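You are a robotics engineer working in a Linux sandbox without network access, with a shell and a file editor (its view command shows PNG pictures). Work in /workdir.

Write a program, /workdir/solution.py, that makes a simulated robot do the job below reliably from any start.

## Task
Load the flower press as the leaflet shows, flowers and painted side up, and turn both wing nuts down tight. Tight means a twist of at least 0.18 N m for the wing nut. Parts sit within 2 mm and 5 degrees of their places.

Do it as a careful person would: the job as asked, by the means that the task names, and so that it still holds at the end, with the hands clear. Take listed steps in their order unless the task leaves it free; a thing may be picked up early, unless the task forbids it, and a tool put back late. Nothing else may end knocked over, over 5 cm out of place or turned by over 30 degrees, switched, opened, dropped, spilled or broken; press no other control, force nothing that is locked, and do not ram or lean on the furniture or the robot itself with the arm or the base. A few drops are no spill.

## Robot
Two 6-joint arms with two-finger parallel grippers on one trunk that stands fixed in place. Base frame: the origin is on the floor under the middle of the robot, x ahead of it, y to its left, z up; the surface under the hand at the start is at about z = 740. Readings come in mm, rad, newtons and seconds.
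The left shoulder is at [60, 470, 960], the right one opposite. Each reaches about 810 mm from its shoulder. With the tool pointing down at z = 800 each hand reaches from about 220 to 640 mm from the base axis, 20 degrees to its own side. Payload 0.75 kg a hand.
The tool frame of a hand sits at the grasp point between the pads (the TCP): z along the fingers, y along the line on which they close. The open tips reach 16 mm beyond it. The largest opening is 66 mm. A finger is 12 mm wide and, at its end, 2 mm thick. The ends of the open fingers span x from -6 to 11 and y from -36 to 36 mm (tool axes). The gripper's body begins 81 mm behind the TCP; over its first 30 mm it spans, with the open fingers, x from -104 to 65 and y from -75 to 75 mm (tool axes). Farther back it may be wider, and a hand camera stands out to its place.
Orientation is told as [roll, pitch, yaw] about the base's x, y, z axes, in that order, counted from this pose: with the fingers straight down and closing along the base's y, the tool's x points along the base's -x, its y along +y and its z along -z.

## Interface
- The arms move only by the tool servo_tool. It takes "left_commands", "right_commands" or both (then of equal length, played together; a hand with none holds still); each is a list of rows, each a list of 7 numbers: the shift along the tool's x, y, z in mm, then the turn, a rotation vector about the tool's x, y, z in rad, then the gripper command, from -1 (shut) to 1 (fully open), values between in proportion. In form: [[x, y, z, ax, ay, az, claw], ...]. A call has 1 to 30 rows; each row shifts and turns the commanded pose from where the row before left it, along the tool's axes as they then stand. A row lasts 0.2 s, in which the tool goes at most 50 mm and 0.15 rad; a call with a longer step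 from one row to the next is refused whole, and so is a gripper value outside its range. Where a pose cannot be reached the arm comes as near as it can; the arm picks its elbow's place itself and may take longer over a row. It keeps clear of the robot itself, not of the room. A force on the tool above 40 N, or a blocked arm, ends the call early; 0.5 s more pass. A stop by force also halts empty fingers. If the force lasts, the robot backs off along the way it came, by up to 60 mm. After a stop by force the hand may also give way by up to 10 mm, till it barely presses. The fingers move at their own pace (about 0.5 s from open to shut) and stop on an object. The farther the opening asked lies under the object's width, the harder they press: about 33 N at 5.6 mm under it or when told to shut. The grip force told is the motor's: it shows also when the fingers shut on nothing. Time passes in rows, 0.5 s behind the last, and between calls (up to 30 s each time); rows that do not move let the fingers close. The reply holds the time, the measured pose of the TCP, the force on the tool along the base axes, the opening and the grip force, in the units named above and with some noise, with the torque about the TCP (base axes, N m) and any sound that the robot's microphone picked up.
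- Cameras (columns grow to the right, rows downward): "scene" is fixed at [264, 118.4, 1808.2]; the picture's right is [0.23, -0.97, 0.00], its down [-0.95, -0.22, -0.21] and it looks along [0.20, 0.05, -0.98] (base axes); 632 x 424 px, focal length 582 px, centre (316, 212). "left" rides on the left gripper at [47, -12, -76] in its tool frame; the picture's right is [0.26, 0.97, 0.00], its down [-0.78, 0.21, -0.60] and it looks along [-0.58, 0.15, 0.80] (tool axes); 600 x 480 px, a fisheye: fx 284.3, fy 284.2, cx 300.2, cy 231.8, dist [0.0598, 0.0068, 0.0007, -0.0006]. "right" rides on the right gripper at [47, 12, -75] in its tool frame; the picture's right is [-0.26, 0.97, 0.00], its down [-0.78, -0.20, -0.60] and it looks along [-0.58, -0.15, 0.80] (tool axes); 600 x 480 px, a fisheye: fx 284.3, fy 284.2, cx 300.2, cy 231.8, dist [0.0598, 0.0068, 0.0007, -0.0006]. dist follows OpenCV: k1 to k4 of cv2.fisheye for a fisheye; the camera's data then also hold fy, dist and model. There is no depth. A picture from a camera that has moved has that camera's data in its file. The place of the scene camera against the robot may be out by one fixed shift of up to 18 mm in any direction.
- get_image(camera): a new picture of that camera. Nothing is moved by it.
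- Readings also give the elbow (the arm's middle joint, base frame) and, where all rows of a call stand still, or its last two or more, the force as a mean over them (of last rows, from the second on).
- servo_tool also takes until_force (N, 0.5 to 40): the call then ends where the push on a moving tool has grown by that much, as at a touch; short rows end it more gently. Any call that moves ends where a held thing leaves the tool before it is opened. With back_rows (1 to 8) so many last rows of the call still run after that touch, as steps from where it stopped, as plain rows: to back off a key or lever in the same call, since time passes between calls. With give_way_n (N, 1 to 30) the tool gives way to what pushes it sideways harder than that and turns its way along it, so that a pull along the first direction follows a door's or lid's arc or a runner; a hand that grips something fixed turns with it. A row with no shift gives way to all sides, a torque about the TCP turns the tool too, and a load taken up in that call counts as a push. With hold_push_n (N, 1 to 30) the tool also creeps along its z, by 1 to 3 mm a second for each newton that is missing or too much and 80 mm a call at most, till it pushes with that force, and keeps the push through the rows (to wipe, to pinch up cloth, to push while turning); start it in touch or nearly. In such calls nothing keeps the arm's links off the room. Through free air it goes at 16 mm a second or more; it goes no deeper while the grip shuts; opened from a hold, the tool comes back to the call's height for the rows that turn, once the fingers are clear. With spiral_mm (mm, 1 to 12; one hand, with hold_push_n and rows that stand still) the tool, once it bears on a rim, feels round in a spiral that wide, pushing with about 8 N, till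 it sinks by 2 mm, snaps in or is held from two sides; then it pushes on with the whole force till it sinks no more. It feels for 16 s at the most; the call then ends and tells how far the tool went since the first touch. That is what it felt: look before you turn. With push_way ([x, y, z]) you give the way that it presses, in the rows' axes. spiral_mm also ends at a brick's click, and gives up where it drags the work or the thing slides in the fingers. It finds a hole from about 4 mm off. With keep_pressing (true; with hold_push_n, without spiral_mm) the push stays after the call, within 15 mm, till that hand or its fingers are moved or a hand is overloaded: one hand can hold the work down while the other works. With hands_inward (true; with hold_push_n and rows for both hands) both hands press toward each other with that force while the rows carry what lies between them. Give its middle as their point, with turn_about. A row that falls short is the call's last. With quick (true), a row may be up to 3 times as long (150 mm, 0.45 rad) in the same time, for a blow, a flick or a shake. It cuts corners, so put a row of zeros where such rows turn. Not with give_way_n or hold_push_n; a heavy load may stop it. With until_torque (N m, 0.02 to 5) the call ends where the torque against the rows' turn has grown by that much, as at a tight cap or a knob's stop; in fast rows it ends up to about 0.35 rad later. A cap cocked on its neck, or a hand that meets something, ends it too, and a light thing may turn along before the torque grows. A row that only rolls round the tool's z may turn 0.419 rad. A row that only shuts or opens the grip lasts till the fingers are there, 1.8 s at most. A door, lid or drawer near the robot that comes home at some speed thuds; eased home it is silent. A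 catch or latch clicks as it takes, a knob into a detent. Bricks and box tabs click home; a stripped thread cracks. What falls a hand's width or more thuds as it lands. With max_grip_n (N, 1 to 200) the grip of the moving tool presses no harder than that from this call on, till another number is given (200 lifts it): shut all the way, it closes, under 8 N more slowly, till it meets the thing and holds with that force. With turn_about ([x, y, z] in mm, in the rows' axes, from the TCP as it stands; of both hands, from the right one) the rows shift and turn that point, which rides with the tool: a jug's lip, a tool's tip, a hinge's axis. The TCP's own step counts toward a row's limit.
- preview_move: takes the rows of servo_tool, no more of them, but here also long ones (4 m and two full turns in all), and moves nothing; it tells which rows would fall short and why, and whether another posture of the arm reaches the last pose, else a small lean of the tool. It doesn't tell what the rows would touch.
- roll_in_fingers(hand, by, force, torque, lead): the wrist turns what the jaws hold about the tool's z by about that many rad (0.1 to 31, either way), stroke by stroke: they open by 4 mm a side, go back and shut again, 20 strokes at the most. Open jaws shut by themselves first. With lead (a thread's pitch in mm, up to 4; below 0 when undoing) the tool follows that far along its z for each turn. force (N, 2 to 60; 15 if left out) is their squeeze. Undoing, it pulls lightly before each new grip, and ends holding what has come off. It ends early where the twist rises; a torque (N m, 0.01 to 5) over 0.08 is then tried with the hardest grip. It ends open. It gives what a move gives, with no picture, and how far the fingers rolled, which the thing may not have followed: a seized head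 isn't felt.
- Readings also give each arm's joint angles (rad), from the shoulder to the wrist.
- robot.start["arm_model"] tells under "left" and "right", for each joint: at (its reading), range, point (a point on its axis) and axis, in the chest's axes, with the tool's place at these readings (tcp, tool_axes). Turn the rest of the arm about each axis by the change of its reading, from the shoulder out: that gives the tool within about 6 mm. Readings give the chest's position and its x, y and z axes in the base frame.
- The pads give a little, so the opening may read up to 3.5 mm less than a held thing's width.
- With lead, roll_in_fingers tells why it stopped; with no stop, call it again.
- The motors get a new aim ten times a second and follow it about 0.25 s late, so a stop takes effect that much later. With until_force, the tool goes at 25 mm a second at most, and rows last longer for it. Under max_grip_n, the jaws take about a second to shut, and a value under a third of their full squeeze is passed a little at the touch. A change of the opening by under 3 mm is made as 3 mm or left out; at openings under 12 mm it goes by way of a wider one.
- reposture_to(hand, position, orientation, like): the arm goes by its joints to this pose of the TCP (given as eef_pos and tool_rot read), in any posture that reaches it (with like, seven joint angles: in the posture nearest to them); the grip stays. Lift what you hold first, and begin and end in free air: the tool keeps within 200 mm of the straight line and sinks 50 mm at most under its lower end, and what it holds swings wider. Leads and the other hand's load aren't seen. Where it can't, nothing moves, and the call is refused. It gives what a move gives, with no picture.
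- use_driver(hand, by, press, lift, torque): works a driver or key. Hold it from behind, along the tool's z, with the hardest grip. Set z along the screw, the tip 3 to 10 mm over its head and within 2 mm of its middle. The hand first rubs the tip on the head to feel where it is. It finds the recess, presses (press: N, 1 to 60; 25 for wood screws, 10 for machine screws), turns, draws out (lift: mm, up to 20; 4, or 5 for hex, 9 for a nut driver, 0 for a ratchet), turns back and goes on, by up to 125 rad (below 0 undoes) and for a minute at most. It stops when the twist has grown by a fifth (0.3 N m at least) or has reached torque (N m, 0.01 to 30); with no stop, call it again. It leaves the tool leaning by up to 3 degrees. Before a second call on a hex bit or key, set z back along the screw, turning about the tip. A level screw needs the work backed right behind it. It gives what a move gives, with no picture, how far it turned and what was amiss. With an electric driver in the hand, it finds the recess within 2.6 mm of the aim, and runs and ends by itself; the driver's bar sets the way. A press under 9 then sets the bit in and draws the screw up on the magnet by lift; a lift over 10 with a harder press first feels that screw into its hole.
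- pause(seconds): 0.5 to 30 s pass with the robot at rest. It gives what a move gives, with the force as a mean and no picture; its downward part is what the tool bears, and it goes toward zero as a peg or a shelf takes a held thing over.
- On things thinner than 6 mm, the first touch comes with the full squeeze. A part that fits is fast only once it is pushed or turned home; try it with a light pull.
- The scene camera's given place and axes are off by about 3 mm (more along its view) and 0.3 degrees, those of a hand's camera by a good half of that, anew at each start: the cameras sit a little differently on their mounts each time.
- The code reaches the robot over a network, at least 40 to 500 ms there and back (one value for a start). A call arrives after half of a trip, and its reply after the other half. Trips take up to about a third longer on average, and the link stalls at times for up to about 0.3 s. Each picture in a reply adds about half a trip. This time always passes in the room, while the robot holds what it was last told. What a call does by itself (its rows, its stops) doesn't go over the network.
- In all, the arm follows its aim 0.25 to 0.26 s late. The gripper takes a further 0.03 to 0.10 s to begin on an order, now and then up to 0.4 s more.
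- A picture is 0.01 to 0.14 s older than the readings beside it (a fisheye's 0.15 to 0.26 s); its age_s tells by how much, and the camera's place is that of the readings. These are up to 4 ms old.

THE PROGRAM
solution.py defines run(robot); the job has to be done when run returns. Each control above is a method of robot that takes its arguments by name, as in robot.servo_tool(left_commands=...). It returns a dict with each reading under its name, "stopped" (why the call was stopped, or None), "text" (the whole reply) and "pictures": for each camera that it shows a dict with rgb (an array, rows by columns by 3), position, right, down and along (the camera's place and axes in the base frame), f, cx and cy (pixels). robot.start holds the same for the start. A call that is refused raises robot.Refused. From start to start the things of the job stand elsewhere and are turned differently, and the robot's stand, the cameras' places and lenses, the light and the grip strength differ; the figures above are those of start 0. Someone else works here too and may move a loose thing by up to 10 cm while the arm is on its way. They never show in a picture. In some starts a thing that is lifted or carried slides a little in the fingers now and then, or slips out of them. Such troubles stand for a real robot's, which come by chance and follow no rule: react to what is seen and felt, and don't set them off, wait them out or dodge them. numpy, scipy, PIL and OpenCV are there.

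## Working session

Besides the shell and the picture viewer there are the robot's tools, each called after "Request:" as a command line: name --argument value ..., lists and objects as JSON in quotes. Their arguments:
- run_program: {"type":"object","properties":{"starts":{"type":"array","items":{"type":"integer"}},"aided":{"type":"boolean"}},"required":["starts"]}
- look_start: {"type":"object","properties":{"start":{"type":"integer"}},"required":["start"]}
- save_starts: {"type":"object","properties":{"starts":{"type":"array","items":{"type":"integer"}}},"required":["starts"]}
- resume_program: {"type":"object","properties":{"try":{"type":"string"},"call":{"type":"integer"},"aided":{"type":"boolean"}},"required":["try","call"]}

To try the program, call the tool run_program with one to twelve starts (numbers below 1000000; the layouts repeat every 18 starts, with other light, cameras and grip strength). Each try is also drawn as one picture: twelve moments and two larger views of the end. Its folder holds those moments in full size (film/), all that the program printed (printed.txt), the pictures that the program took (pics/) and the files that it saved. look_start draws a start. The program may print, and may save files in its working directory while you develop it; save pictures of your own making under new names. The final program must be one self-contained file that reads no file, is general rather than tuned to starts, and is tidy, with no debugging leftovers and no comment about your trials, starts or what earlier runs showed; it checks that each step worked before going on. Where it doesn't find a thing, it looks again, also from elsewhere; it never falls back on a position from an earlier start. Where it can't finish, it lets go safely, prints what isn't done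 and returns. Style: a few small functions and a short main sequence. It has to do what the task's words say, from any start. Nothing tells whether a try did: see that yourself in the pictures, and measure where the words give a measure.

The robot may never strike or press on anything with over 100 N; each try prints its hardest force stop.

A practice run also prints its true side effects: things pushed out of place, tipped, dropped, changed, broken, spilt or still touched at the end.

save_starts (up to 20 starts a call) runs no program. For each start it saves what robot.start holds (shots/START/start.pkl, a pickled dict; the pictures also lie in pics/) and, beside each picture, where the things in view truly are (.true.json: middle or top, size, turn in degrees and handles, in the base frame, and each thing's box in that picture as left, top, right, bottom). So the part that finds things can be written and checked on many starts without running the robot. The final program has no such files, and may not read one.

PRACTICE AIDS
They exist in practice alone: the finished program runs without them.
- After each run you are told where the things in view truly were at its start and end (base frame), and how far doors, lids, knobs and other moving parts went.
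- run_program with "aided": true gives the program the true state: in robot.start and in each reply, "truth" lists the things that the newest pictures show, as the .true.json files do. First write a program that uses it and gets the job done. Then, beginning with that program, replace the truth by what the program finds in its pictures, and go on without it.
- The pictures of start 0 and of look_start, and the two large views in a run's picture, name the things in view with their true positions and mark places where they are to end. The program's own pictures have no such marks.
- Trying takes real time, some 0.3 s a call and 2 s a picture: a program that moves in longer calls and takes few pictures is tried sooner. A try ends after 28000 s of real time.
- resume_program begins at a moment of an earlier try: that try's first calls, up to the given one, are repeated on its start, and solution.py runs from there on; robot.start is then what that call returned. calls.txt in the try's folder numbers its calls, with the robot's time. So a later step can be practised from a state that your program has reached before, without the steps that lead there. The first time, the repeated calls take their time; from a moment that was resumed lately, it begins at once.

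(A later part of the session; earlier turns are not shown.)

```bash
cd /workdir && cat src/d_find.py src/e_arm.py
```

```text
# ---------------------------------------------------------------- finding things

class Thing:
    """A part of the press: its kind, its pose, the information matrix of that pose and how well its outline matched."""

    def __init__(self, kind, pose, information=None, matched=0, stack=0, ground=TABLE):
        self.kind, self.pose, self.information, self.matched = kind, pose, information, matched
        self.stack, self.ground = stack, ground

    def outline(self, eye):
        return (press_outline(self.stack) if self.stack else OUTLINES[self.kind])(eye)

    def spot(self):
        """The point 10 mm above its ground about which a wing nut or a washer lies."""
        return np.r_[place(self.pose, BOUNDS[self.kind].mean(0))[:2], self.ground + 10]

    def covers(self, point, margin=0):
        if self.kind in STANCES:
            return norm((point - self.spot())[:2]) < 15
        return np.all(abs(place(inv(self.pose), point)[:2]) < BOUNDS[self.kind][0, :2] + margin)


def standing(pose):
    """A fitted pose of the base, set level on the table with its x axis to the left."""
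    return flat(*pose[:2, 3], RESTING["base"], heading(pose) % np.pi)


def unrolled(pose):
    """A wing nut's pose; if it lies, then turned about its axis until its wings are level."""
    return pose @ turn("z", np.arctan(pose[2, 1] / pose[2, 0])) if pose[2, 2] < .7 else pose


def spot_shapes(mask, seen, step, inner, outer, least):
    """Places and turns at which a map's mask fills one shape and is empty in a rim around it, best first."""
    size = int(norm(outer, axis=1).max() / step) + 1
    angles = np.radians(np.arange(0, 180, 6))
    scores = []
    for angle in angles:
        kernels = np.zeros((2, 2 * size + 1, 2 * size + 1), np.float32)
        for kernel, corners in zip(kernels, (inner, outer)):
            corners = corners @ turn("z", angle)[:2, :2].T / step + size
            cv2.fillPoly(kernel, [np.round(corners * 16).astype(np.int32)], 1, shift=4)
        kernels[1] -= cv2.dilate(kernels[0], np.ones((5, 5), np.uint8))
        filled, spilt = (cv2.filter2D(np.where(seen, mask, unknown).astype(np.float32), -1, kernel / kernel.sum())
                         for kernel, unknown in zip(kernels, (.6, .3)))
        scores.append(filled - spilt)
    best, which = np.max(scores, 0), np.argmax(scores, 0)
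    peaks = np.argwhere((best > least) & (best == cv2.dilate(best, np.ones((size | 1, size | 1), np.uint8))))
    return [(tuple(p), angles[which[tuple(p)]]) for p in sorted(peaks, key=lambda p: -best[tuple(p)])]


def box(half_x, half_y):
    return np.array([(1., 1), (-1, 1), (-1, -1), (1, -1)]) * (half_x, half_y)


def has_bolts(view, pose, stack=0):
    """Whether metal shows where the bolts would stand, on a top that is in view and of another colour."""
    bolts, _, seen = view.colours(pose, [[(bolt, 0, z) for z in np.linspace(max(stack + 3, 10), 45, 18)] for bolt in BOLTS])
    top, _, shown = view.colours(pose @ shift(z=stack), grid(81, 21, 6))
    return (np.sum((norm(bolts - METAL, axis=2) < .17) & seen) > max(.6 * seen.sum(), 10)
            and np.mean((norm(top - METAL, axis=2) > .15) & (norm(top, axis=2) > .17) & shown) > .5)


def kind_of_plate(view, pose):
    """Tells a plate by the colour of its margin, its flowers and its bolts or holes; None if it is no plate."""
    points = grid(81, 23, 1)
    tint, light, seen = view.colours(pose, points)
    x, y = abs(points[..., 0]), abs(points[..., 1])
    if seen.mean() < .65:
        return None
    margin = seen & (y > 19)
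    red, blue = ground = np.median(tint[margin], 0)
    flowers = tint[seen & (x < 55) & (y < 16) & (norm(tint - ground, axis=2) > .25)]
    holes = [light[seen & (np.hypot(points[..., 0] - b, y) < 2.5)] for b in BOLTS]
    holes = [np.median(hole) < .82 * np.median(light[margin]) for hole in holes if len(hole) > 15]
    plain = len(flowers) < 300
    if plain and red > .3 and blue < 0 and has_bolts(view, pose):
        return "base"
    if not holes or not all(holes):
        return None
    if plain:
        return "pad" if red > .3 and blue < 0 else None
    if blue > 0:
        return "fern" if red > .25 else "daisy"
    return "violet" if np.median(flowers[:, 1]) > .4 else "board"


def table_map(view, height, step):
    """The table below a view as a map: its points, their tint, and which of them are well seen."""
    span = min(1.7 * (view.pose[2, 3] - TABLE), 450)
    points = grid(span, span, step) + (*view.pose[:2, 3], height)
    tint, _, seen = view.colours(np.eye(4), points)
    seen &= (norm(points - view.pose[:3, 3], axis=2) < 2 * (view.pose[2, 3] - TABLE)) & (abs(points[..., 0] - 520) < 330) & (abs(points[..., 1]) < 760)
    x, y, width, height = cv2.boundingRect(seen.astype(np.uint8))
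    part = np.s_[max(y - 20, 0):y + height + 20, max(x - 20, 0):x + width + 20]
    return points[part], tint[part], seen[part]


def oblongs(view, height, half_x=85, half_y=27):
    """Places and turns of the oblongs of some size that stand out from the table."""
    points, tint, seen = table_map(view, height, 2.5)
    shapes = spot_shapes(norm(tint, axis=2) > .2, seen, 2.5, box(half_x - 3, half_y - 3), box(half_x + 11, half_y + 11), .42)
    return [(*points[at][:2], yaw) for at, yaw in shapes]


def find_press(view, stack):
    """The base, standing level with a stack of some height on it."""
    found = []
    for x, y, yaw in oblongs(view, RESTING["base"] + stack / 2):
        guesses = [flat(x, y, RESTING["base"], yaw + more) for more in (-.05, 0, .05)]
        pose, information, matched = seek(view, guesses, press_outline(stack), (15, 15, 1, .003, .003, .2), 12, radii=(6, 3, 2, 2))
        if matched > .6 and has_bolts(view, pose, stack):
            found.append(Thing("base", standing(pose), information, matched, stack))
    return found


def find_plates(view):
    plates = []
    for x, y, yaw in oblongs(view, TABLE + 16):
        pose = fit(view, flat(x, y, TABLE + 16, yaw), OUTLINES["pad"], LOOSE)[0]
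        kind = kind_of_plate(view, pose)
        if kind:
            level = flat(x, y, RESTING.get(kind, TABLE + 12), heading(pose))
            pose, information, matched = max((fit(view, start, OUTLINES[kind], LOOSE, (8, 5, 3, 2, 2)) for start in (pose, level)), key=lambda found: found[2])
            if matched > (.6 if kind == "base" else .7) and all(norm(pose[:3, 3] - other.pose[:3, 3]) > 30 for other in plates):
                plates.append(Thing(kind, pose, information, matched))
    return plates


def metal_spots(view, ground=TABLE):
    """Small patches of metal that lie at some height within the table's bounds: their areas and places."""
    points, tint, seen = table_map(view, ground + 10, 1.25)
    bare = (norm(tint, axis=2) < .17) & seen
    metal = (norm(tint - METAL, axis=2) < .15) & seen & ~bare
    radius = norm(grid(32.5, 32.5, 1.25), axis=2)
    area = cv2.filter2D(metal * 1., -1, np.clip(1 - (radius / 20) ** 2, 0, 1)) - cv2.filter2D(np.where(seen, metal, .1), -1, 1. * (abs(radius - 27) < 5))
    within = cv2.erode(bare.astype(np.uint8), np.ones((11, 11), np.uint8))
    if within.any():
        cv2.fillConvexPoly(within, cv2.convexHull(cv2.findNonZero(within)), 1)
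    peaks = (area > 25) & (area == cv2.dilate(area, np.ones((21, 21), np.uint8))) & (within > 0) & (abs(points[..., 0] - 473) < 257)
    return list(zip(area[peaks], points[peaks]))


def turn_washer(view, pose):
    """A washer's pose with the y axis where fingers find room: across the ridge that bears it, or else beside the ridge."""
    if pose[2, 2] < .985:
        return pose @ turn("z", np.arctan2(pose[2, 1], pose[2, 0]))
    yaw = next((yaw for *rest, yaw in oblongs(view, TABLE + 4, 39, 20) if norm(rest - pose[:2, 3]) < 60), 0)
    return flat(*pose[:3, 3], yaw + np.pi / 2 * (pose[2, 3] > RIDGE - 5))


def metal_share(view, kind, pose):
    """How much of a washer, a standing nut's hub or a lying nut's wings shows as metal while the ground about it does not."""
    def share(points):
        tint, _, seen = view.colours(np.eye(4), points[None])
        return np.mean((norm(tint - METAL, axis=2) < .2) & (norm(tint, axis=2) > .12) & seen)

    wings = np.array([(0, side * y, z) for y, z in (WING + WING.mean(0)) / 2 for side in (1, -1)])
    body = ring(0, 6.2, 24) if kind == "washer" else ring((0, 0, 8), 4.7, 24) if pose[2, 2] > .7 else wings
    points = place(pose, body[:, :3])
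    return share(points) * min(1.3 - share(ring(points.mean(0), 24, 24)[:, :3]), 1)


def small_guesses(view, spot, kind):
    """The ways in which a wing nut or a washer may lie about a spot 10 mm above its ground, fitted to a near view."""
    for stance in STANCES[kind]:
        step = 10 if kind == "nut" else 30 if stance[2, 2] < 1 else 360
        guesses = [flat(*spot - (0, 0, 10), yaw) @ stance for yaw in np.radians(np.arange(0, 360, step))]
        pose, _, matched = seek(view, guesses, OUTLINES[kind], SMALL_SLACK[kind], 8, tries=5)
        matched *= metal_share(view, kind, pose)
        if matched > .3:
            yield Thing(kind, pose, matched=matched, ground=spot[2] - 10)


def confirm_small(view, guesses):
    """The guess that a view from another side bears out best; None if it bears out none."""
    for thing in guesses:
        pose, _, matched = seek(view, [thing.pose], thing.outline, SMALL_SLACK[thing.kind], 4, tries=3)
        thing.matched = np.sqrt(thing.matched * matched * metal_share(view, thing.kind, pose))
    thing = max(guesses, key=lambda thing: thing.matched)
    if thing.matched > .39:
        thing.pose = turn_washer(view, thing.pose) if thing.kind == "washer" else unrolled(thing.pose)
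        return thing


def washer_on(view, seat):
    """The pose of a washer that lies flat around a bolt near a seat, and how well it shows."""
    pose, _, matched = seek(view, [seat], lambda eye: washer_outline(eye)[:40], (1, 1, 1, .003, .003, .01), 8)
    hole = np.median(view.colours(pose, ring(0, 1.2, 8)[None, :, :3])[0][0], 0)
    note("seated", (inv(seat) @ pose)[:3, 3], round(matched, 2), round(metal_share(view, "washer", pose), 2), round(norm(hole - METAL), 2))
    record("fit", "washer", pose)
    return pose, matched * metal_share(view, "washer", pose) * (norm(hole - METAL) < .2)


def nut_on(view, seat, heights=(0, 3, 6), span=5):
    """The pose of a wing nut that stands at one of some heights above a seat, and how well it shows."""
    guesses = [seat @ flat(0, 0, z, yaw) for z in heights for yaw in np.arange(0, np.pi, .1)]
    pose, _, matched = seek(view, guesses, nut_outline, (1, 1, 1, .01, .01, .1), span)
    note("nut", (inv(seat) @ pose)[:3, 3].round(1), round(heading(pose), 2), round(matched, 2))
    record("fit", "nut", pose)
    return pose, matched


# ---------------------------------------------------------------- the arms

class Trouble(Exception):
    """A step did not work."""


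def must(chosen, what):
    if chosen is None:
        raise Trouble(f"found no way to take {what}")
    return chosen


def sag(q):
    """How far each soft joint's aim has to lead it to bear the arm's weight."""
    def energy(q):
        return 9.4 * forward("left", q)[2, 2] + 13.3 * np.cos(q[1] + q[2]) + 18.3 * np.cos(q[1] + BEND)
    return SOFTNESS * [energy(q + 1e-3 * e) - energy(q) for e in np.eye(6)]


class Rig:
    """The robot and its newest readings."""

    def __init__(self, robot):
        self.robot, self.reply = robot, robot.start

    def call(self, control, **arguments):
        self.reply = getattr(self.robot, control)(**arguments)
        return self.reply["stopped"]


class Arm:
    """One arm, steered by its joints. Poses are true ones: the readings plus the offsets found by calibrate."""

    def __init__(self, rig, side):
        self.rig, self.side, self.sign = rig, side, 1 if side == "left" else -1
        self.sightings, self.barred, self.claw = [], [], 1.
        self.load = self.grasp = self.held = None
        self.band = BAND
        self.adjust(0 * ERRORS)
        self.aim = self.joints() + sag(self.joints())

    def read(self, name):
        return self.rig.reply[f"{self.side}_{name}"]

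    def joints(self):
        return inverse(self.side, frame(Rotation.from_euler("xyz", self.read("tool_rot")).as_matrix(), self.read("eef_pos")) @ DOWN)

    def adjust(self, errors):
        """Sets the errors of the joints' zeros, of the camera's mount and of the arm's own mount."""
        self.errors = errors
        self.offsets, camera, stand = np.split(errors * ERRORS, [6, 12])
        self.mount = MOUNT[self.side] @ twist(camera)
        self.stand = shift(*SHOULDER[self.side]) @ twist([*stand, 0]) @ shift(*-SHOULDER[self.side])

    def tool(self, joints):
        return self.stand @ forward(self.side, joints + self.offsets)

    def solve(self, pose):
        return inverse(self.side, inv(self.stand) @ pose) - self.offsets

    def pose(self):
        return self.tool(self.joints())

    def reaches(self, pose, elbow=.33):
        """Whether a pose lies within the joints' ranges and clear of the robot's body."""
        q = self.solve(pose)
        x, _, z = place(forward(self.side, q), SHELL).T
        return (q[1] < 1.19 and BEND + elbow < q[2] < 2.56 and abs(q[3]) < 2.8 and .2 < q[4] < 2.1 and abs(q[5]) < 2.9
                and np.min(x + .5 * np.maximum(z - 806, 0)) > TRUNK)

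    def send(self, aims, **options):
        """Plays joint aims, one per row; tells why it was stopped, if it was."""
        poses = [forward(self.side, q) for q in [self.aim, *aims]]
        rows = [[*untwist(inv(a) @ b).tolist(), self.claw] for a, b in zip(poses, poses[1:])]
        for first in range(0, len(rows), 30):
            stopped = self.rig.call("servo_tool", **{self.side + "_commands": rows[first:first + 30]}, **options)
            if stopped or "out of reach" in self.rig.reply["text"]:
                note("stopped", self.side, stopped, [t for t in self.rig.reply["text"].split("\n") if "out of reach" in t])
                self.aim = self.joints()
                self.barred += [] if stopped else aims[-1:]
                return stopped or "out of reach"
        self.aim = aims[-1]

    def move(self, goal, straight=False, pace=1., touching=False, **options):
        """Goes to a pose, leading every joint by its friction and its sag."""
        start, end = self.joints(), self.solve(goal)
        here = self.pose()
        spin = untwist(inv(here) @ goal) * (0, 0, 0, 1, 1, 1)

        def between(t):
            if straight:
                return self.solve(shift(*t * (goal - here)[:3, 3]) @ here @ twist(t * spin))
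            return start + t * (end - start)

        poses = [forward(self.side, between(t)) for t in np.linspace(0, 1, 9)]
        steps = np.array([untwist(inv(a) @ b) for a, b in zip(poses, poses[1:])])
        count = int(8 * max(norm(steps[:, :3], axis=1).max() / 32, norm(steps[:, 3:], axis=1).max() / .1) / pace) + 1
        way = [between(t) for t in np.linspace(0, 1, count + 1)]
        senses = np.clip(np.diff(way, axis=0) * count / .003, -1, 1)
        leads = [self.band * sense + sag(q) for sense, q in zip(senses, way[1:])]
        aims = [start + leads[0]] + [q + lead for q, lead in zip(way[1:], leads)]
        first = int(np.abs(aims[0] - self.aim).max() / .045) + 1
        aims = [self.aim + (aims[0] - self.aim) * k / first for k in range(1, first)] + aims
        stopped = self.send(aims + [aims[-1]] * 2 + [end + sag(end)], **options)
        if not stopped and not touching:
            error = np.clip(self.joints() - end, -.03, .03)
            self.aim = self.aim + .3 * error
            self.band = np.clip(self.band - .25 * error * np.trunc(senses[-1]), .5 * BAND, 2 * BAND)
        record("move", self.side, start, end, self.joints(), self.band, touching, self.read("contact_force"))
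        return stopped

    def settle(self, goal, within=1.5, **options):
        """Goes to a pose and corrects until the tool is within so many mm of it."""
        for _ in range(5):
            stopped = self.move(goal, **options)
            if stopped or norm(untwist(inv(goal) @ self.pose()) * (1, 1, 1, 60, 60, 60)) < within:
                return stopped

    def roll(self, aim, end, step, **options):
        """Rolls the last joint alone to an angle, in steps of that size, while the others keep to an aim."""
        angles = np.linspace(self.aim[5], end, int(abs(end - self.aim[5]) / step) + 2)
        return self.send([np.r_[aim[:5], angle] for angle in angles], **options)

    def grip(self, opening, force=200):
        """Sets the fingers and gives their opening."""
        self.claw = opening / 33 - 1
        self.send([self.aim] * (6 if opening == 0 else 3), max_grip_n=force)
        return self.read("width")

    def holds(self):
        return self.load and self.grasp.fits(self.read("width"))

    def look(self):
        picture = self.rig.robot.get_image(camera=self.side)["pictures"][self.side]
        view = self.posed(View(picture, self.mount, self.joints(), self.read("width")))
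        record("pic", self.side, "", picture, view.joints, self.read("width"), view.pose, self.mount)
        return view

    def posed(self, view):
        view.pose = self.tool(view.joints) @ self.mount
        return view

    def remember(self, view, plate):
        """Keeps the sight of a level plate for calibrate."""
        if plate.kind in RESTING:
            sight = inv(view.pose) @ plate.pose
            floor = [.15 + norm(sight[:3, 3]) / 1500] * 3 + [.001] * 3
            spread = inv(plate.information + np.diag(1 / np.square(LOOSE))) + np.diag(np.square(floor))
            self.sightings.append((plate.kind, view.joints, sight, np.linalg.cholesky(inv(spread)).T))


def calibrate(arms):
    """Finds the arms' errors with which all sights of the level plates agree."""
    plates, sights, n = [], [], len(ERRORS)
    for number, arm in enumerate(arms):
        for kind, q, sight, weight in arm.sightings:
            M = arm.tool(q) @ arm.mount @ sight
            same = [i for i, (k, x, y, _) in enumerate(plates) if k == kind and norm(M[:2, 3] - (x, y)) < 40]
            if not same:
                plates.append((kind, *M[:2, 3], heading(M)))
            owner = same[0] if same else len(plates) - 1
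            columns = np.r_[n * number + np.arange(n), n * len(arms) + 3 * owner + np.arange(3)]
            sights.append((columns, (arm, plates[owner], q, sight, weight)))

    def miss(x, arm, plate, q, sight, weight):
        arm.adjust(x[:n])
        seen = arm.tool(q) @ arm.mount @ sight
        px, py, yaw = plate[1:] + x[n:] * (30, 30, .2)
        yaw += np.pi * np.round((heading(seen) - yaw) / np.pi)
        return weight @ untwist(inv(seen) @ flat(px, py, RESTING[plate[0]], yaw))

    x = np.concatenate([arm.errors for arm in arms] + [np.zeros(3 * len(plates))])
    for tolerance in (100, 30, 10, 5, 3, 3, 3):
        normal, pull = np.eye(len(x)), x.copy()
        for columns, sight in sights:
            r = miss(x[columns], *sight)
            slopes = np.stack([miss(x[columns] + 1e-4 * e, *sight) - r for e in np.eye(n + 3)], 1) / 1e-4
            trust = 1 / (1 + r @ r / tolerance ** 2)
            normal[np.ix_(columns, columns)] += trust * slopes.T @ slopes
            pull[columns] += trust * slopes.T @ r
        x -= np.linalg.solve(normal, pull)
    note("calibrated", len(sights), len(plates), x[:n * len(arms)].round(1), np.percentile([norm(miss(x[c], *s)) for c, s in sights], [50, 80, 100]))
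    for number, arm in enumerate(arms):
        arm.adjust(x[n * number:n * number + n])
```

```bash
cd /workdir && cat src/f_survey.py src/g_plan.py
```

```text
# ---------------------------------------------------------------- the survey

def hand(x, y, z, yaw=0., tilt=0.):
    """Tool pose; yaw is where its camera looks, and a negative tilt points the fingers that way too."""
    return flat(x, y, z, yaw) @ DOWN @ turn("y", tilt)


def bearing(arm, point):
    return np.arctan2(*(point[:2] - SHOULDER[arm.side][:2])[::-1])


class Job:
    """Both arms, and what is known of the table."""

    def __init__(self, robot):
        self.rig = Rig(robot)
        self.arms = [Arm(self.rig, "left"), Arm(self.rig, "right")]
        self.things, self.busy, self.table = [], list(self.arms), Table()
        self.site, self.layers, self.strokes = None, [], Counter()
        self.washers, self.nuts, self.snug, self.tight = set(), set(), set(), set()
        self.mishaps, self.dice = 0, np.random.default_rng(0)

    def use(self, arm):
        """Parks the other arm at its side of the table."""
        for other in self.busy:
            if other is not arm:
                rise(other, 880)
                other.move(hand(330, 470 * other.sign, 980))
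        self.busy = [arm]
        return arm

    def missing(self):
        """The kinds of the things that should lie on the table and are not listed."""
        kinds = ["base", *LAYERS[len(self.layers):], *["washer"] * (2 - len(self.washers)), *["nut"] * (2 - len(self.nuts))]
        return Counter(kinds) - Counter(thing.kind for thing in self.things)

    @property
    def press(self):
        return must(next(iter(self.all("base")), None), "the base")

    def stack(self):
        return sum(THICKNESS[kind] for kind in self.layers)

    def all(self, *kinds):
        return [thing for thing in self.things if thing.kind in kinds]


def aloft(arm, pose, height=CLEAR):
    """A pose raised to a height, and drawn toward the shoulder as far as that takes."""
    inward = flat(0, 0, 0, bearing(arm, pose[:3, 3]))[:3, 0] * -1
    for back in range(0, 200, 5):
        raised = shift(*back * inward + (0, 0, max(height - pose[2, 3], 0))) @ pose
        if arm.solve(raised)[2] > BEND + .25:
            break
    return raised


def rise(arm, height=CLEAR):
    if arm.pose()[2, 3] < height - 8:
        return arm.move(aloft(arm, arm.pose(), height), straight=True, pace=.6)


def travel(arm, goal, height=CLEAR):
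    """Goes to a pose over the top of all that is on the table."""
    stopped = rise(arm, height) or arm.move(aloft(arm, goal, height))
    if stopped or goal[2, 3] < height and arm.move(goal, straight=True, pace=.6) not in (None, "out of reach"):
        raise Trouble("the arm was stopped on its way")


SWEEPS = ([(420, y, -90, tilt) for y, tilt in ((120, -20), (110, 0), (210, 0), (330, 0), (460, 0), (590, 0), (700, 0))],
          [(x, y, 0, 0) for x, y in ((270, 560), (400, 560), (540, 500), (520, 260), (400, 140), (270, 120))],
          [(x, y, -70, tilt) for x, y, tilt in ((330, 60, -10), (330, 200, 0), (520, 180, -15), (560, 280, 0), (560, 400, 0), (500, 530, 0), (400, 660, 0))])


def sweep(job, arm, number):
    """Yields views of the arm's half of the table; each number gives other ones."""
    job.use(arm).grip(10)
    for x, y, yaw, tilt in SWEEPS[number]:
        travel(arm, hand(x, y * arm.sign, 1020, np.radians(yaw) * arm.sign, np.radians(tilt)))
        yield arm.look()


def circle(job, arm, point):
    """Yields near views of a point, with the hand turned and tilted in many ways."""
    job.use(arm)
    for yaw, tilt, distance in ((-1.5, 0, 110), (-.8, -.4, 130), (0, -.1, 110), (.8, .3, 140), (1.5, -.3, 110), (2.4, .5, 90)):
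        for back in np.linspace(0, .5, 11):
            aim = point + back * (SHOULDER[arm.side] - point) * (1, 1, 0)
            M = hand(*aim, bearing(arm, point) + arm.sign * yaw, tilt) @ shift(z=-distance)
            if arm.reaches(M):
                arm.move(M)
                yield arm.look()
                break


def look_at(job, arm, point, distance=90):
    """A view of a point from above, from as near as the arm gets, and from another side after each mishap."""
    poses = (hand(*point, bearing(arm, point) + yaw, tilt) @ shift(15, 0, -distance - back) for back in (0, 50, 100, 150)
             for tilt in (0, -.3, -.6, -.8) for yaw in np.roll((0, .6, -.6, 1.2, -1.2), job.mishaps))
    travel(job.use(arm), next((pose for pose in poses if arm.reaches(pose)), arm.pose()), TABLE + 130)
    return arm.look()


def look_again(arm):
    """A view of the same point with the camera on another side of the hand."""
    poses = (arm.pose() @ shift(-15) @ turn("z", roll) @ shift(15) for roll in (2.2, -2.2, 1.6, -1.6, 1, -1))
    arm.move(next(filter(arm.reaches, poses), arm.pose()))
    return arm.look()


def find_small(job, arm, point, kinds):
    """A wing nut or a washer, not listed and not on a bolt, about a point 10 mm above its ground; None if there is none."""
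    job.use(arm).grip(66)
    view = look_at(job, arm, point)
    guesses = [guess for _, spot in metal_spots(view, point[2] - 10) for kind in kinds
               if norm(spot - point) < 40 and not any(thing.covers(spot) for thing in job.all(*STANCES))
               for guess in small_guesses(view, spot, kind)
               if all(norm((guess.spot() - place(press.pose, (bolt, 0, 0)))[:2]) > 7 for press in job.all("base") for bolt in BOLTS)]
    thing = confirm_small(look_again(arm), guesses) if guesses else None
    note("small", np.array(point), sorted((round(float(g.matched), 2) for g in guesses), reverse=True)[:3], thing and (thing.kind, thing.pose[:3, 3], thing.pose[2, 2].round(2)))
    thing and record("fit", thing.kind, thing.pose)
    return thing


def look_for_small(job, views, likely):
    """Goes near some likely places and then the patches of metal on the table until all washers and wing nuts are listed."""
    spots = sorted((spot for view in views for spot in metal_spots(view)), key=lambda spot: max(spot[1][0] - 600, 0) - spot[0])
    visited = []
    for spot in likely + [spot for _, spot in spots]:
        kinds = [kind for kind in STANCES if kind in job.missing()]
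        if (kinds and len(visited) < 16 and all(norm(spot - other) > 20 for other in visited)
                and not any(thing.covers(spot, 3) for thing in job.things if spot[2] < TABLE + 20)):
            visited.append(spot)
            job.things += filter(None, [find_small(job, job.arms[int(spot[1] < 0)], spot, kinds)])


def measure_press(job, view):
    """Measures the press by its outline; it may have turned about the part of it that is under the hand."""
    press = job.press
    near = shift(np.clip(place(inv(press.pose), view.pose[:3, 3])[0], *BOLTS))
    guesses = [press.pose @ near @ turn("z", yaw) @ inv(near) for yaw in (0, -.02, .02, -.05, .05, -.1, .1, -.15, .15, -.2, .2)]
    pose, _, matched = seek(view, guesses, press.outline, (5, 5, .3 if press.stack else 1.5, .003, .003, .05), 9, radii=(5, 3, 2, 2))
    note("press", untwist(inv(press.pose) @ pose) * (1, 1, 1, 1e3, 1e3, 1e3), round(matched, 2))
    record("fit", job.stack(), pose)
    if matched < .42:
        raise Trouble("the press is not where it was")
    press.pose = standing(pose)
    return pose


def look_at_press(job, arm):
    return measure_press(job, look_at(job, arm, job.press.pose[:3, 3] + (0, 0, job.stack())))


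def seat(job, view, bolt):
    """Where the top of a washer around a bolt would be, as a view shows the press."""
    return measure_press(job, view) @ shift(bolt, 0, STACK + 2)


def sides(job, bolt):
    """The arm on a bolt's side, and the other one."""
    return job.arms[::np.sign(bolt)]


def review_bolts(job):
    """Corrects the lists of the washers and wing nuts that are on the bolts; gives places on the board where more may lie."""
    for bolt in set(BOLTS) - job.snug:
        arm = job.use(sides(job, bolt)[0])
        arm.grip(66)
        view = look_at(job, arm, place(job.press.pose, (bolt, 0, STACK)), 70)
        top = seat(job, view, bolt)
        job.nuts.discard(bolt)
        if nut_on(view, top)[1] > SHOWN:
            job.nuts.add(bolt)
            job.washers.add(bolt)
        elif (shown := washer_on(view, top)[1]) > .5:
            job.washers.add(bolt)
        elif shown < .35 and not job.strokes[bolt]:
            job.washers.discard(bolt)
    return list(place(job.press.pose, [(x, 0, STACK + 10) for x in (-60, 60, 0)]))


def list_plates(job, plates):
    """Lists the press and the best matched of some plates, each once, as far as their kinds are missing."""
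    for plate in sorted(plates, key=lambda plate: (plate.kind != "base", -plate.matched)):
        if (plate.kind in job.missing() and plate.pose[0, 3] < 775
                and all(norm((plate.pose - other.pose)[:2, 3]) > 25 for other in job.all(plate.kind, "base"))):
            job.things.append(plate)


def take_stock(job, fresh=()):
    """Lists the things on the table and maps it, looking from more places while some are missing."""
    known = [thing.spot() for thing in job.all(*STANCES)]
    views, plates, job.things = [], [], []
    for number in range(len(SWEEPS)):
        if number or not fresh:
            fresh = [view for arm in job.arms for view in sweep(job, arm, number)]
        views += fresh
        for view in fresh:
            plates += find_press(view, job.stack()) + [plate for plate in find_plates(view) if plate.kind != "base"]
        job.things = job.all(*STANCES)
        list_plates(job, plates)
        look_for_small(job, views, known + (review_bolts(job) if job.stack() == STACK and job.all("base") else []))
        note("groups", dict(job.missing()), [(t.kind, round(float(t.matched), 2), *t.pose[:3, 3].round().tolist()) for t in job.things])
        if not job.missing():
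            break
    job.table = Table(views)


def study(arm, view):
    """Keeps a view's plates for calibrate, and gives them."""
    plates = [plate for plate in find_plates(view) if plate.kind in RESTING]
    for plate in plates:
        arm.remember(view, plate)
    return plates


def survey(job):
    """Calibrates both arms on the plates and lists the things on the table."""
    views, plates = [], []
    for arm in job.arms:
        for view in sweep(job, arm, 0):
            views.append((arm, view))
            plates += study(arm, view)
        near = [plate.pose[:3, 3] for plate in plates if plate.kind != "base" and (plate.pose[1, 3] - 80) * arm.sign > 0]
        if not near:
            raise Trouble(f"the {arm.side} hand's camera shows no plate")
        for view in circle(job, arm, np.mean(near, 0)):
            study(arm, view)
        calibrate([arm])
    middle = min(plates, key=lambda plate: abs(plate.pose[1, 3]) + plate.pose[0, 3]).pose[:3, 3]
    for arm in job.arms[::-1]:
        views.append((arm, look_at(job, arm, middle, 140)))
        study(*views[-1])
    calibrate(job.arms)
    take_stock(job, [arm.posed(view) for arm, view in views])


# ---------------------------------------------------------------- planning

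class Table:
    """A map of where the table is bare."""

    def __init__(self, views=()):
        self.points = grid(400, 800, CELL) + (550, 0, TABLE + 5)
        self.bare = self.points[..., 0] < 230
        for view in views:
            tint, _, seen = view.colours(np.eye(4), self.points)
            near = norm(self.points - view.pose[:3, 3], axis=2) < 2 * (view.pose[2, 3] - TABLE)
            self.bare |= seen & near & (norm(tint, axis=2) < .17)

    def cells(self, points):
        return (points[..., :2] - self.points[0, 0, :2]) / CELL

    def heights(self, things, gone=()):
        """Height of the top of whatever stands on each cell."""
        heights = np.where(self.bare, TABLE, TABLE + 19).astype(np.float32)
        for thing in [*gone, *(thing for thing in things if thing not in gone)]:
            corners = place(thing.pose, BOUNDS[thing.kind])
            outline = cv2.convexHull(np.round(self.cells(corners)).astype(np.int32))
            cv2.fillConvexPoly(heights, outline, TABLE if thing in gone else corners[:, 2].max())
        return heights

    def under(self, heights, points):
        return sample(heights, self.cells(points)[None])[0]


def block(half_x, half_y, low, high):
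    return np.array([(*corner, z) for corner in box(half_x, half_y) for z in (low, high)])


BOUNDS = {kind: block(87, 29, -thickness, 0) for kind, thickness in THICKNESS.items()}
BOUNDS.update(base=block(89, 31, -14, BOLT_LENGTH), washer=block(9, 9, -2, 0), nut=block(9, 19, -2, 19))
BODY = np.array([(x, y, z) for xs, half, z in (((-22, 0, 22), 78, -70), ((40, 58), 22, -68), ((66,), 22, -80), ((-104, -90, -75, -60), 35, -86))
                 for x in xs for y in np.linspace(-half, half, half // 7 + 1)])


def fingers(opening):
    return np.array([(x, side * (opening / 2 + y), z) for z, (left, right), thick in
                     ((16, (-2.5, 7.5), 2), (8, (-5, 10), 5), (0, (-8, 12), 7), (-20, (-16, 16), 14), (-55, (-32, 32), 24))
                     for x in np.linspace(left, right, 3) for y in (0, thick) for side in (1, -1)])


class Grasp:
    """A way to hold a thing: the tool's pose in the thing's frame, the width held, and how little it is liked."""

    def __init__(self, point, width, cost, yaw=0, tilt=0, lean=0):
        yaw, tilt, lean = np.radians([yaw, tilt, lean])
        self.pose = flat(*point, yaw) @ DOWN @ turn("y", tilt) @ turn("x", lean) @ shift(*-PINCH)
        self.width, self.opening, self.cost = width, min(width + 12, 66), cost
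        self.fingers = fingers(self.opening)

    def fits(self, width):
        return -4 < width - self.width < 2


def grasps(thing):
    if thing.kind == "base" and thing.stack < STACK:
        return [Grasp((bolt, 0, max(thing.stack + 13, 30)), 6, (tilt / 25) ** 2, yaw, -tilt)
                for bolt in BOLTS for yaw in range(0, 360, 15) for tilt in (0, 15, 30, 42, 52)]
    if thing.kind == "washer":
        scope = 90 if thing.pose[2, 3] < thing.ground + 3.5 else 30
        return [Grasp((0, 0, 0), 18, (tilt / 15) ** 2 + 3 * abs(yaw) / scope, flip + yaw, -tilt)
                for flip in (0, 180) for yaw in range(-scope, scope + 1, 15) for tilt in (0, 10, 20, 30, 40, -20, -40)]
    if thing.kind == "nut":
        return ([Grasp((0, 0, 12), 33, 0, flip, tilt) for flip in (0, 180) for tilt in range(-160, 161, 5)]
                + [Grasp((0, 0, 6), 11, 4, yaw, 0, lean) for lean in (90, -90) for yaw in range(0, 360, 5)])
    z = thing.stack - min(THICKNESS[thing.kind] / 2, 4)
    return [Grasp((-end * x, 0, z), 54, cost + (tilt / 15) ** 2 + abs(lean) / 2, 90 - 90 * end, -tilt, lean)
            for x, cost in ((28, 0), (14, .5), (60, 1)) for end in (1, -1) for tilt in (0, 10, 20, 28, 36, 44) for lean in (0, 8, -8)]


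def strain(job, arm, pose, grasp, heights):
    """How awkward a pose of the hand is; infinite where it is out of reach or its body meets something."""
    body, tips = place(pose, BODY), place(pose, grasp.fingers)
    if tips[:, 2].min() < TABLE or np.any(body[:, 2] < np.maximum(job.table.under(heights, body) + 6, TABLE + 13)) or not arm.reaches(pose):
        return np.inf
    q, tops = arm.solve(pose), np.minimum(job.table.under(heights, tips), RESTING["base"] + max(job.stack(), 6))
    return (.03 * np.maximum(tops - tips[:, 2], 0).sum() + max(abs(q[5]) - 2, 0) * 3 + max(BEND + .8 - q[2], 0) * 2
            + 1 - abs(pose[2, 2]) + 2 * sum(norm(q - barred) < .3 for barred in arm.barred))


def swings_clear(arm, thing, grasp, goal):
    """Whether a load stays off the robot's body and above the things on the table on its way to a goal."""
    start, end = (arm.solve(aloft(arm, pose @ grasp.pose)) for pose in (thing.pose, goal))
    way = np.vstack([place(arm.tool(q) @ inv(grasp.pose), BOUNDS[thing.kind]) for q in np.linspace(start, end, 9)])
    return way[:, 0].min() > min(TRUNK, way[:8, 0].min() - 5) and way[:, 2].min() > TABLE + 45


def plan(job, things, goals, choices=grasps):
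    """The best arm, thing, grasp and goal; goals gives pairs of a cost and a pose for a thing. Mishaps vary the choice."""
    best, least = None, np.inf
    for thing in things:
        heights, picks = job.table.heights(job.things, [thing]), []
        for grasp in choices(thing):
            lift = max(thing.ground + 1.5 - place(thing.pose @ grasp.pose, grasp.fingers)[:, 2].min(), 0)
            grasp.pose = inv(thing.pose) @ shift(z=lift) @ thing.pose @ grasp.pose
            cost = grasp.cost + .2 * lift - 5 * (thing.ground > TABLE + 20) + job.mishaps * job.dice.random() / 2
            picks += [(cost + strain(job, arm, thing.pose @ grasp.pose, grasp, heights), arm, grasp) for arm in job.arms if lift < 7]
        ends = sorted(goals(thing), key=lambda end: end[0])
        for cost, arm, grasp in sorted(picks, key=lambda pick: pick[0]):
            for extra, goal in ends:
                if cost + extra >= least - .05:
                    break
                total = cost + extra + strain(job, arm, goal @ grasp.pose, grasp, heights)
                if total < least and swings_clear(arm, thing, grasp, goal):
                    best, least = (arm, thing, grasp, goal), total
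    note("plan", best and (best[0].side, best[1].kind, best[1].pose[:3, 3].round(), best[2].cost, round(least, 1), best[3][:3, 3].round()))
    return best


def room(job, gone, more=()):
    """A function that tells how far points of the table are from anything that stands on it."""
    bare = job.table.heights([*job.things, *more], gone) <= TABLE
    distance = cv2.distanceTransform(cv2.medianBlur(bare.astype(np.uint8), 3), cv2.DIST_L2, 5) * CELL
    return lambda points: job.table.under(distance, np.array(points))


def end_hold(arm, press):
    """A pose in which an arm holds the loaded press by the end on its side, leaning outward; None if there is none."""
    end = np.sign(press[1, 0]) * arm.sign
    poses = (press @ Grasp((75 * end, 0, STACK - 3), 54, 0, 90 + 90 * end, -tilt).pose for tilt in (45, 49, 42))
    return next((pose for pose in poses if arm.reaches(pose)), None)


def workable(job, press):
    """Whether each arm reaches the bolt on its side and can hold its end of the press."""
    bolts = place(press, [(bolt, 0, 0) for bolt in BOLTS])
    return all(norm((bolts - SHOULDER[arm.side])[:, :2], axis=1).min() < 565 and end_hold(arm, press) is not None for arm in job.arms)


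def work_places(job, gone):
    """Poses for the base with their costs, the best of each turn: on bare table, near both arms and with room to drift."""
    distance, places = room(job, gone), []
    for yaw in (0, -.1, .1, -.2, .2, -.3, .3, -.4, .4):
        options = []
        for x, y in product(range(257, 400, 4), range(-90, 91, 15)):
            pose = flat(x, y, RESTING["base"], np.pi / 2 + yaw)
            gap = distance(place(pose, grid(85, 27, 9).reshape(-1, 3))).min()
            if gap > 4 and workable(job, shift(-2) @ pose):
                far = np.array([norm((place(pose, (bolt, 0, 0)) - shoulder)[:2]) for bolt in BOLTS for shoulder in SHOULDER.values()])
                tight = sum(not workable(job, shift(-drift) @ pose) for drift in (6, 10, 14))
                options.append((max(35 - gap, 0) / 8 + 10 / gap + np.maximum(far - 590, 0).sum() / 20 + tight / 2
                                + abs(x - 277) / 100 + abs(y) / 100 + 2 * abs(yaw), pose))
        places += sorted(options, key=lambda option: option[0])[:2]
    return sorted(places, key=lambda option: option[0])


def nut_places(job, nut, upright, arms):
    """Poses on bare table, out of the press's way and near one of some arms, in which a nut may be put down."""
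    distance = room(job, [nut], [Thing("base", job.site)])
    spots = grid(90, 345, 15).reshape(-1, 3) + (370, 0, TABLE)
    far = np.min([norm((spots - SHOULDER[arm.side])[:, :2], axis=1) for arm in arms], 0)
    costs = np.maximum(90 - distance(spots), 0) / 15 + norm(spots - nut.pose[:3, 3], axis=1) / 400 + np.maximum(far - 480, 0) / 40
    chosen = []
    for i in np.argsort(costs):
        if len(chosen) < 8 and far[i] < 575 and distance(spots[i:i + 1]) > 30 and all(norm(spots[i] - spots[j]) > 70 for j in chosen):
            chosen.append(i)
    if upright:
        stances = [(lean ** 2 * 12, shift(z=7 * abs(np.sin(lean))) @ turn("y", lean)) for lean in (0, -.2, .2, -.4, .4, -.55, .55)]
    else:
        stances = [(0, shift(-9, 0, 7) @ turn("y", np.pi / 2))]
    return [(costs[i] + cost, flat(*spots[i], yaw) @ stance) for i in chosen for yaw in np.radians(np.arange(0, 360, 45)) for cost, stance in stances]
```

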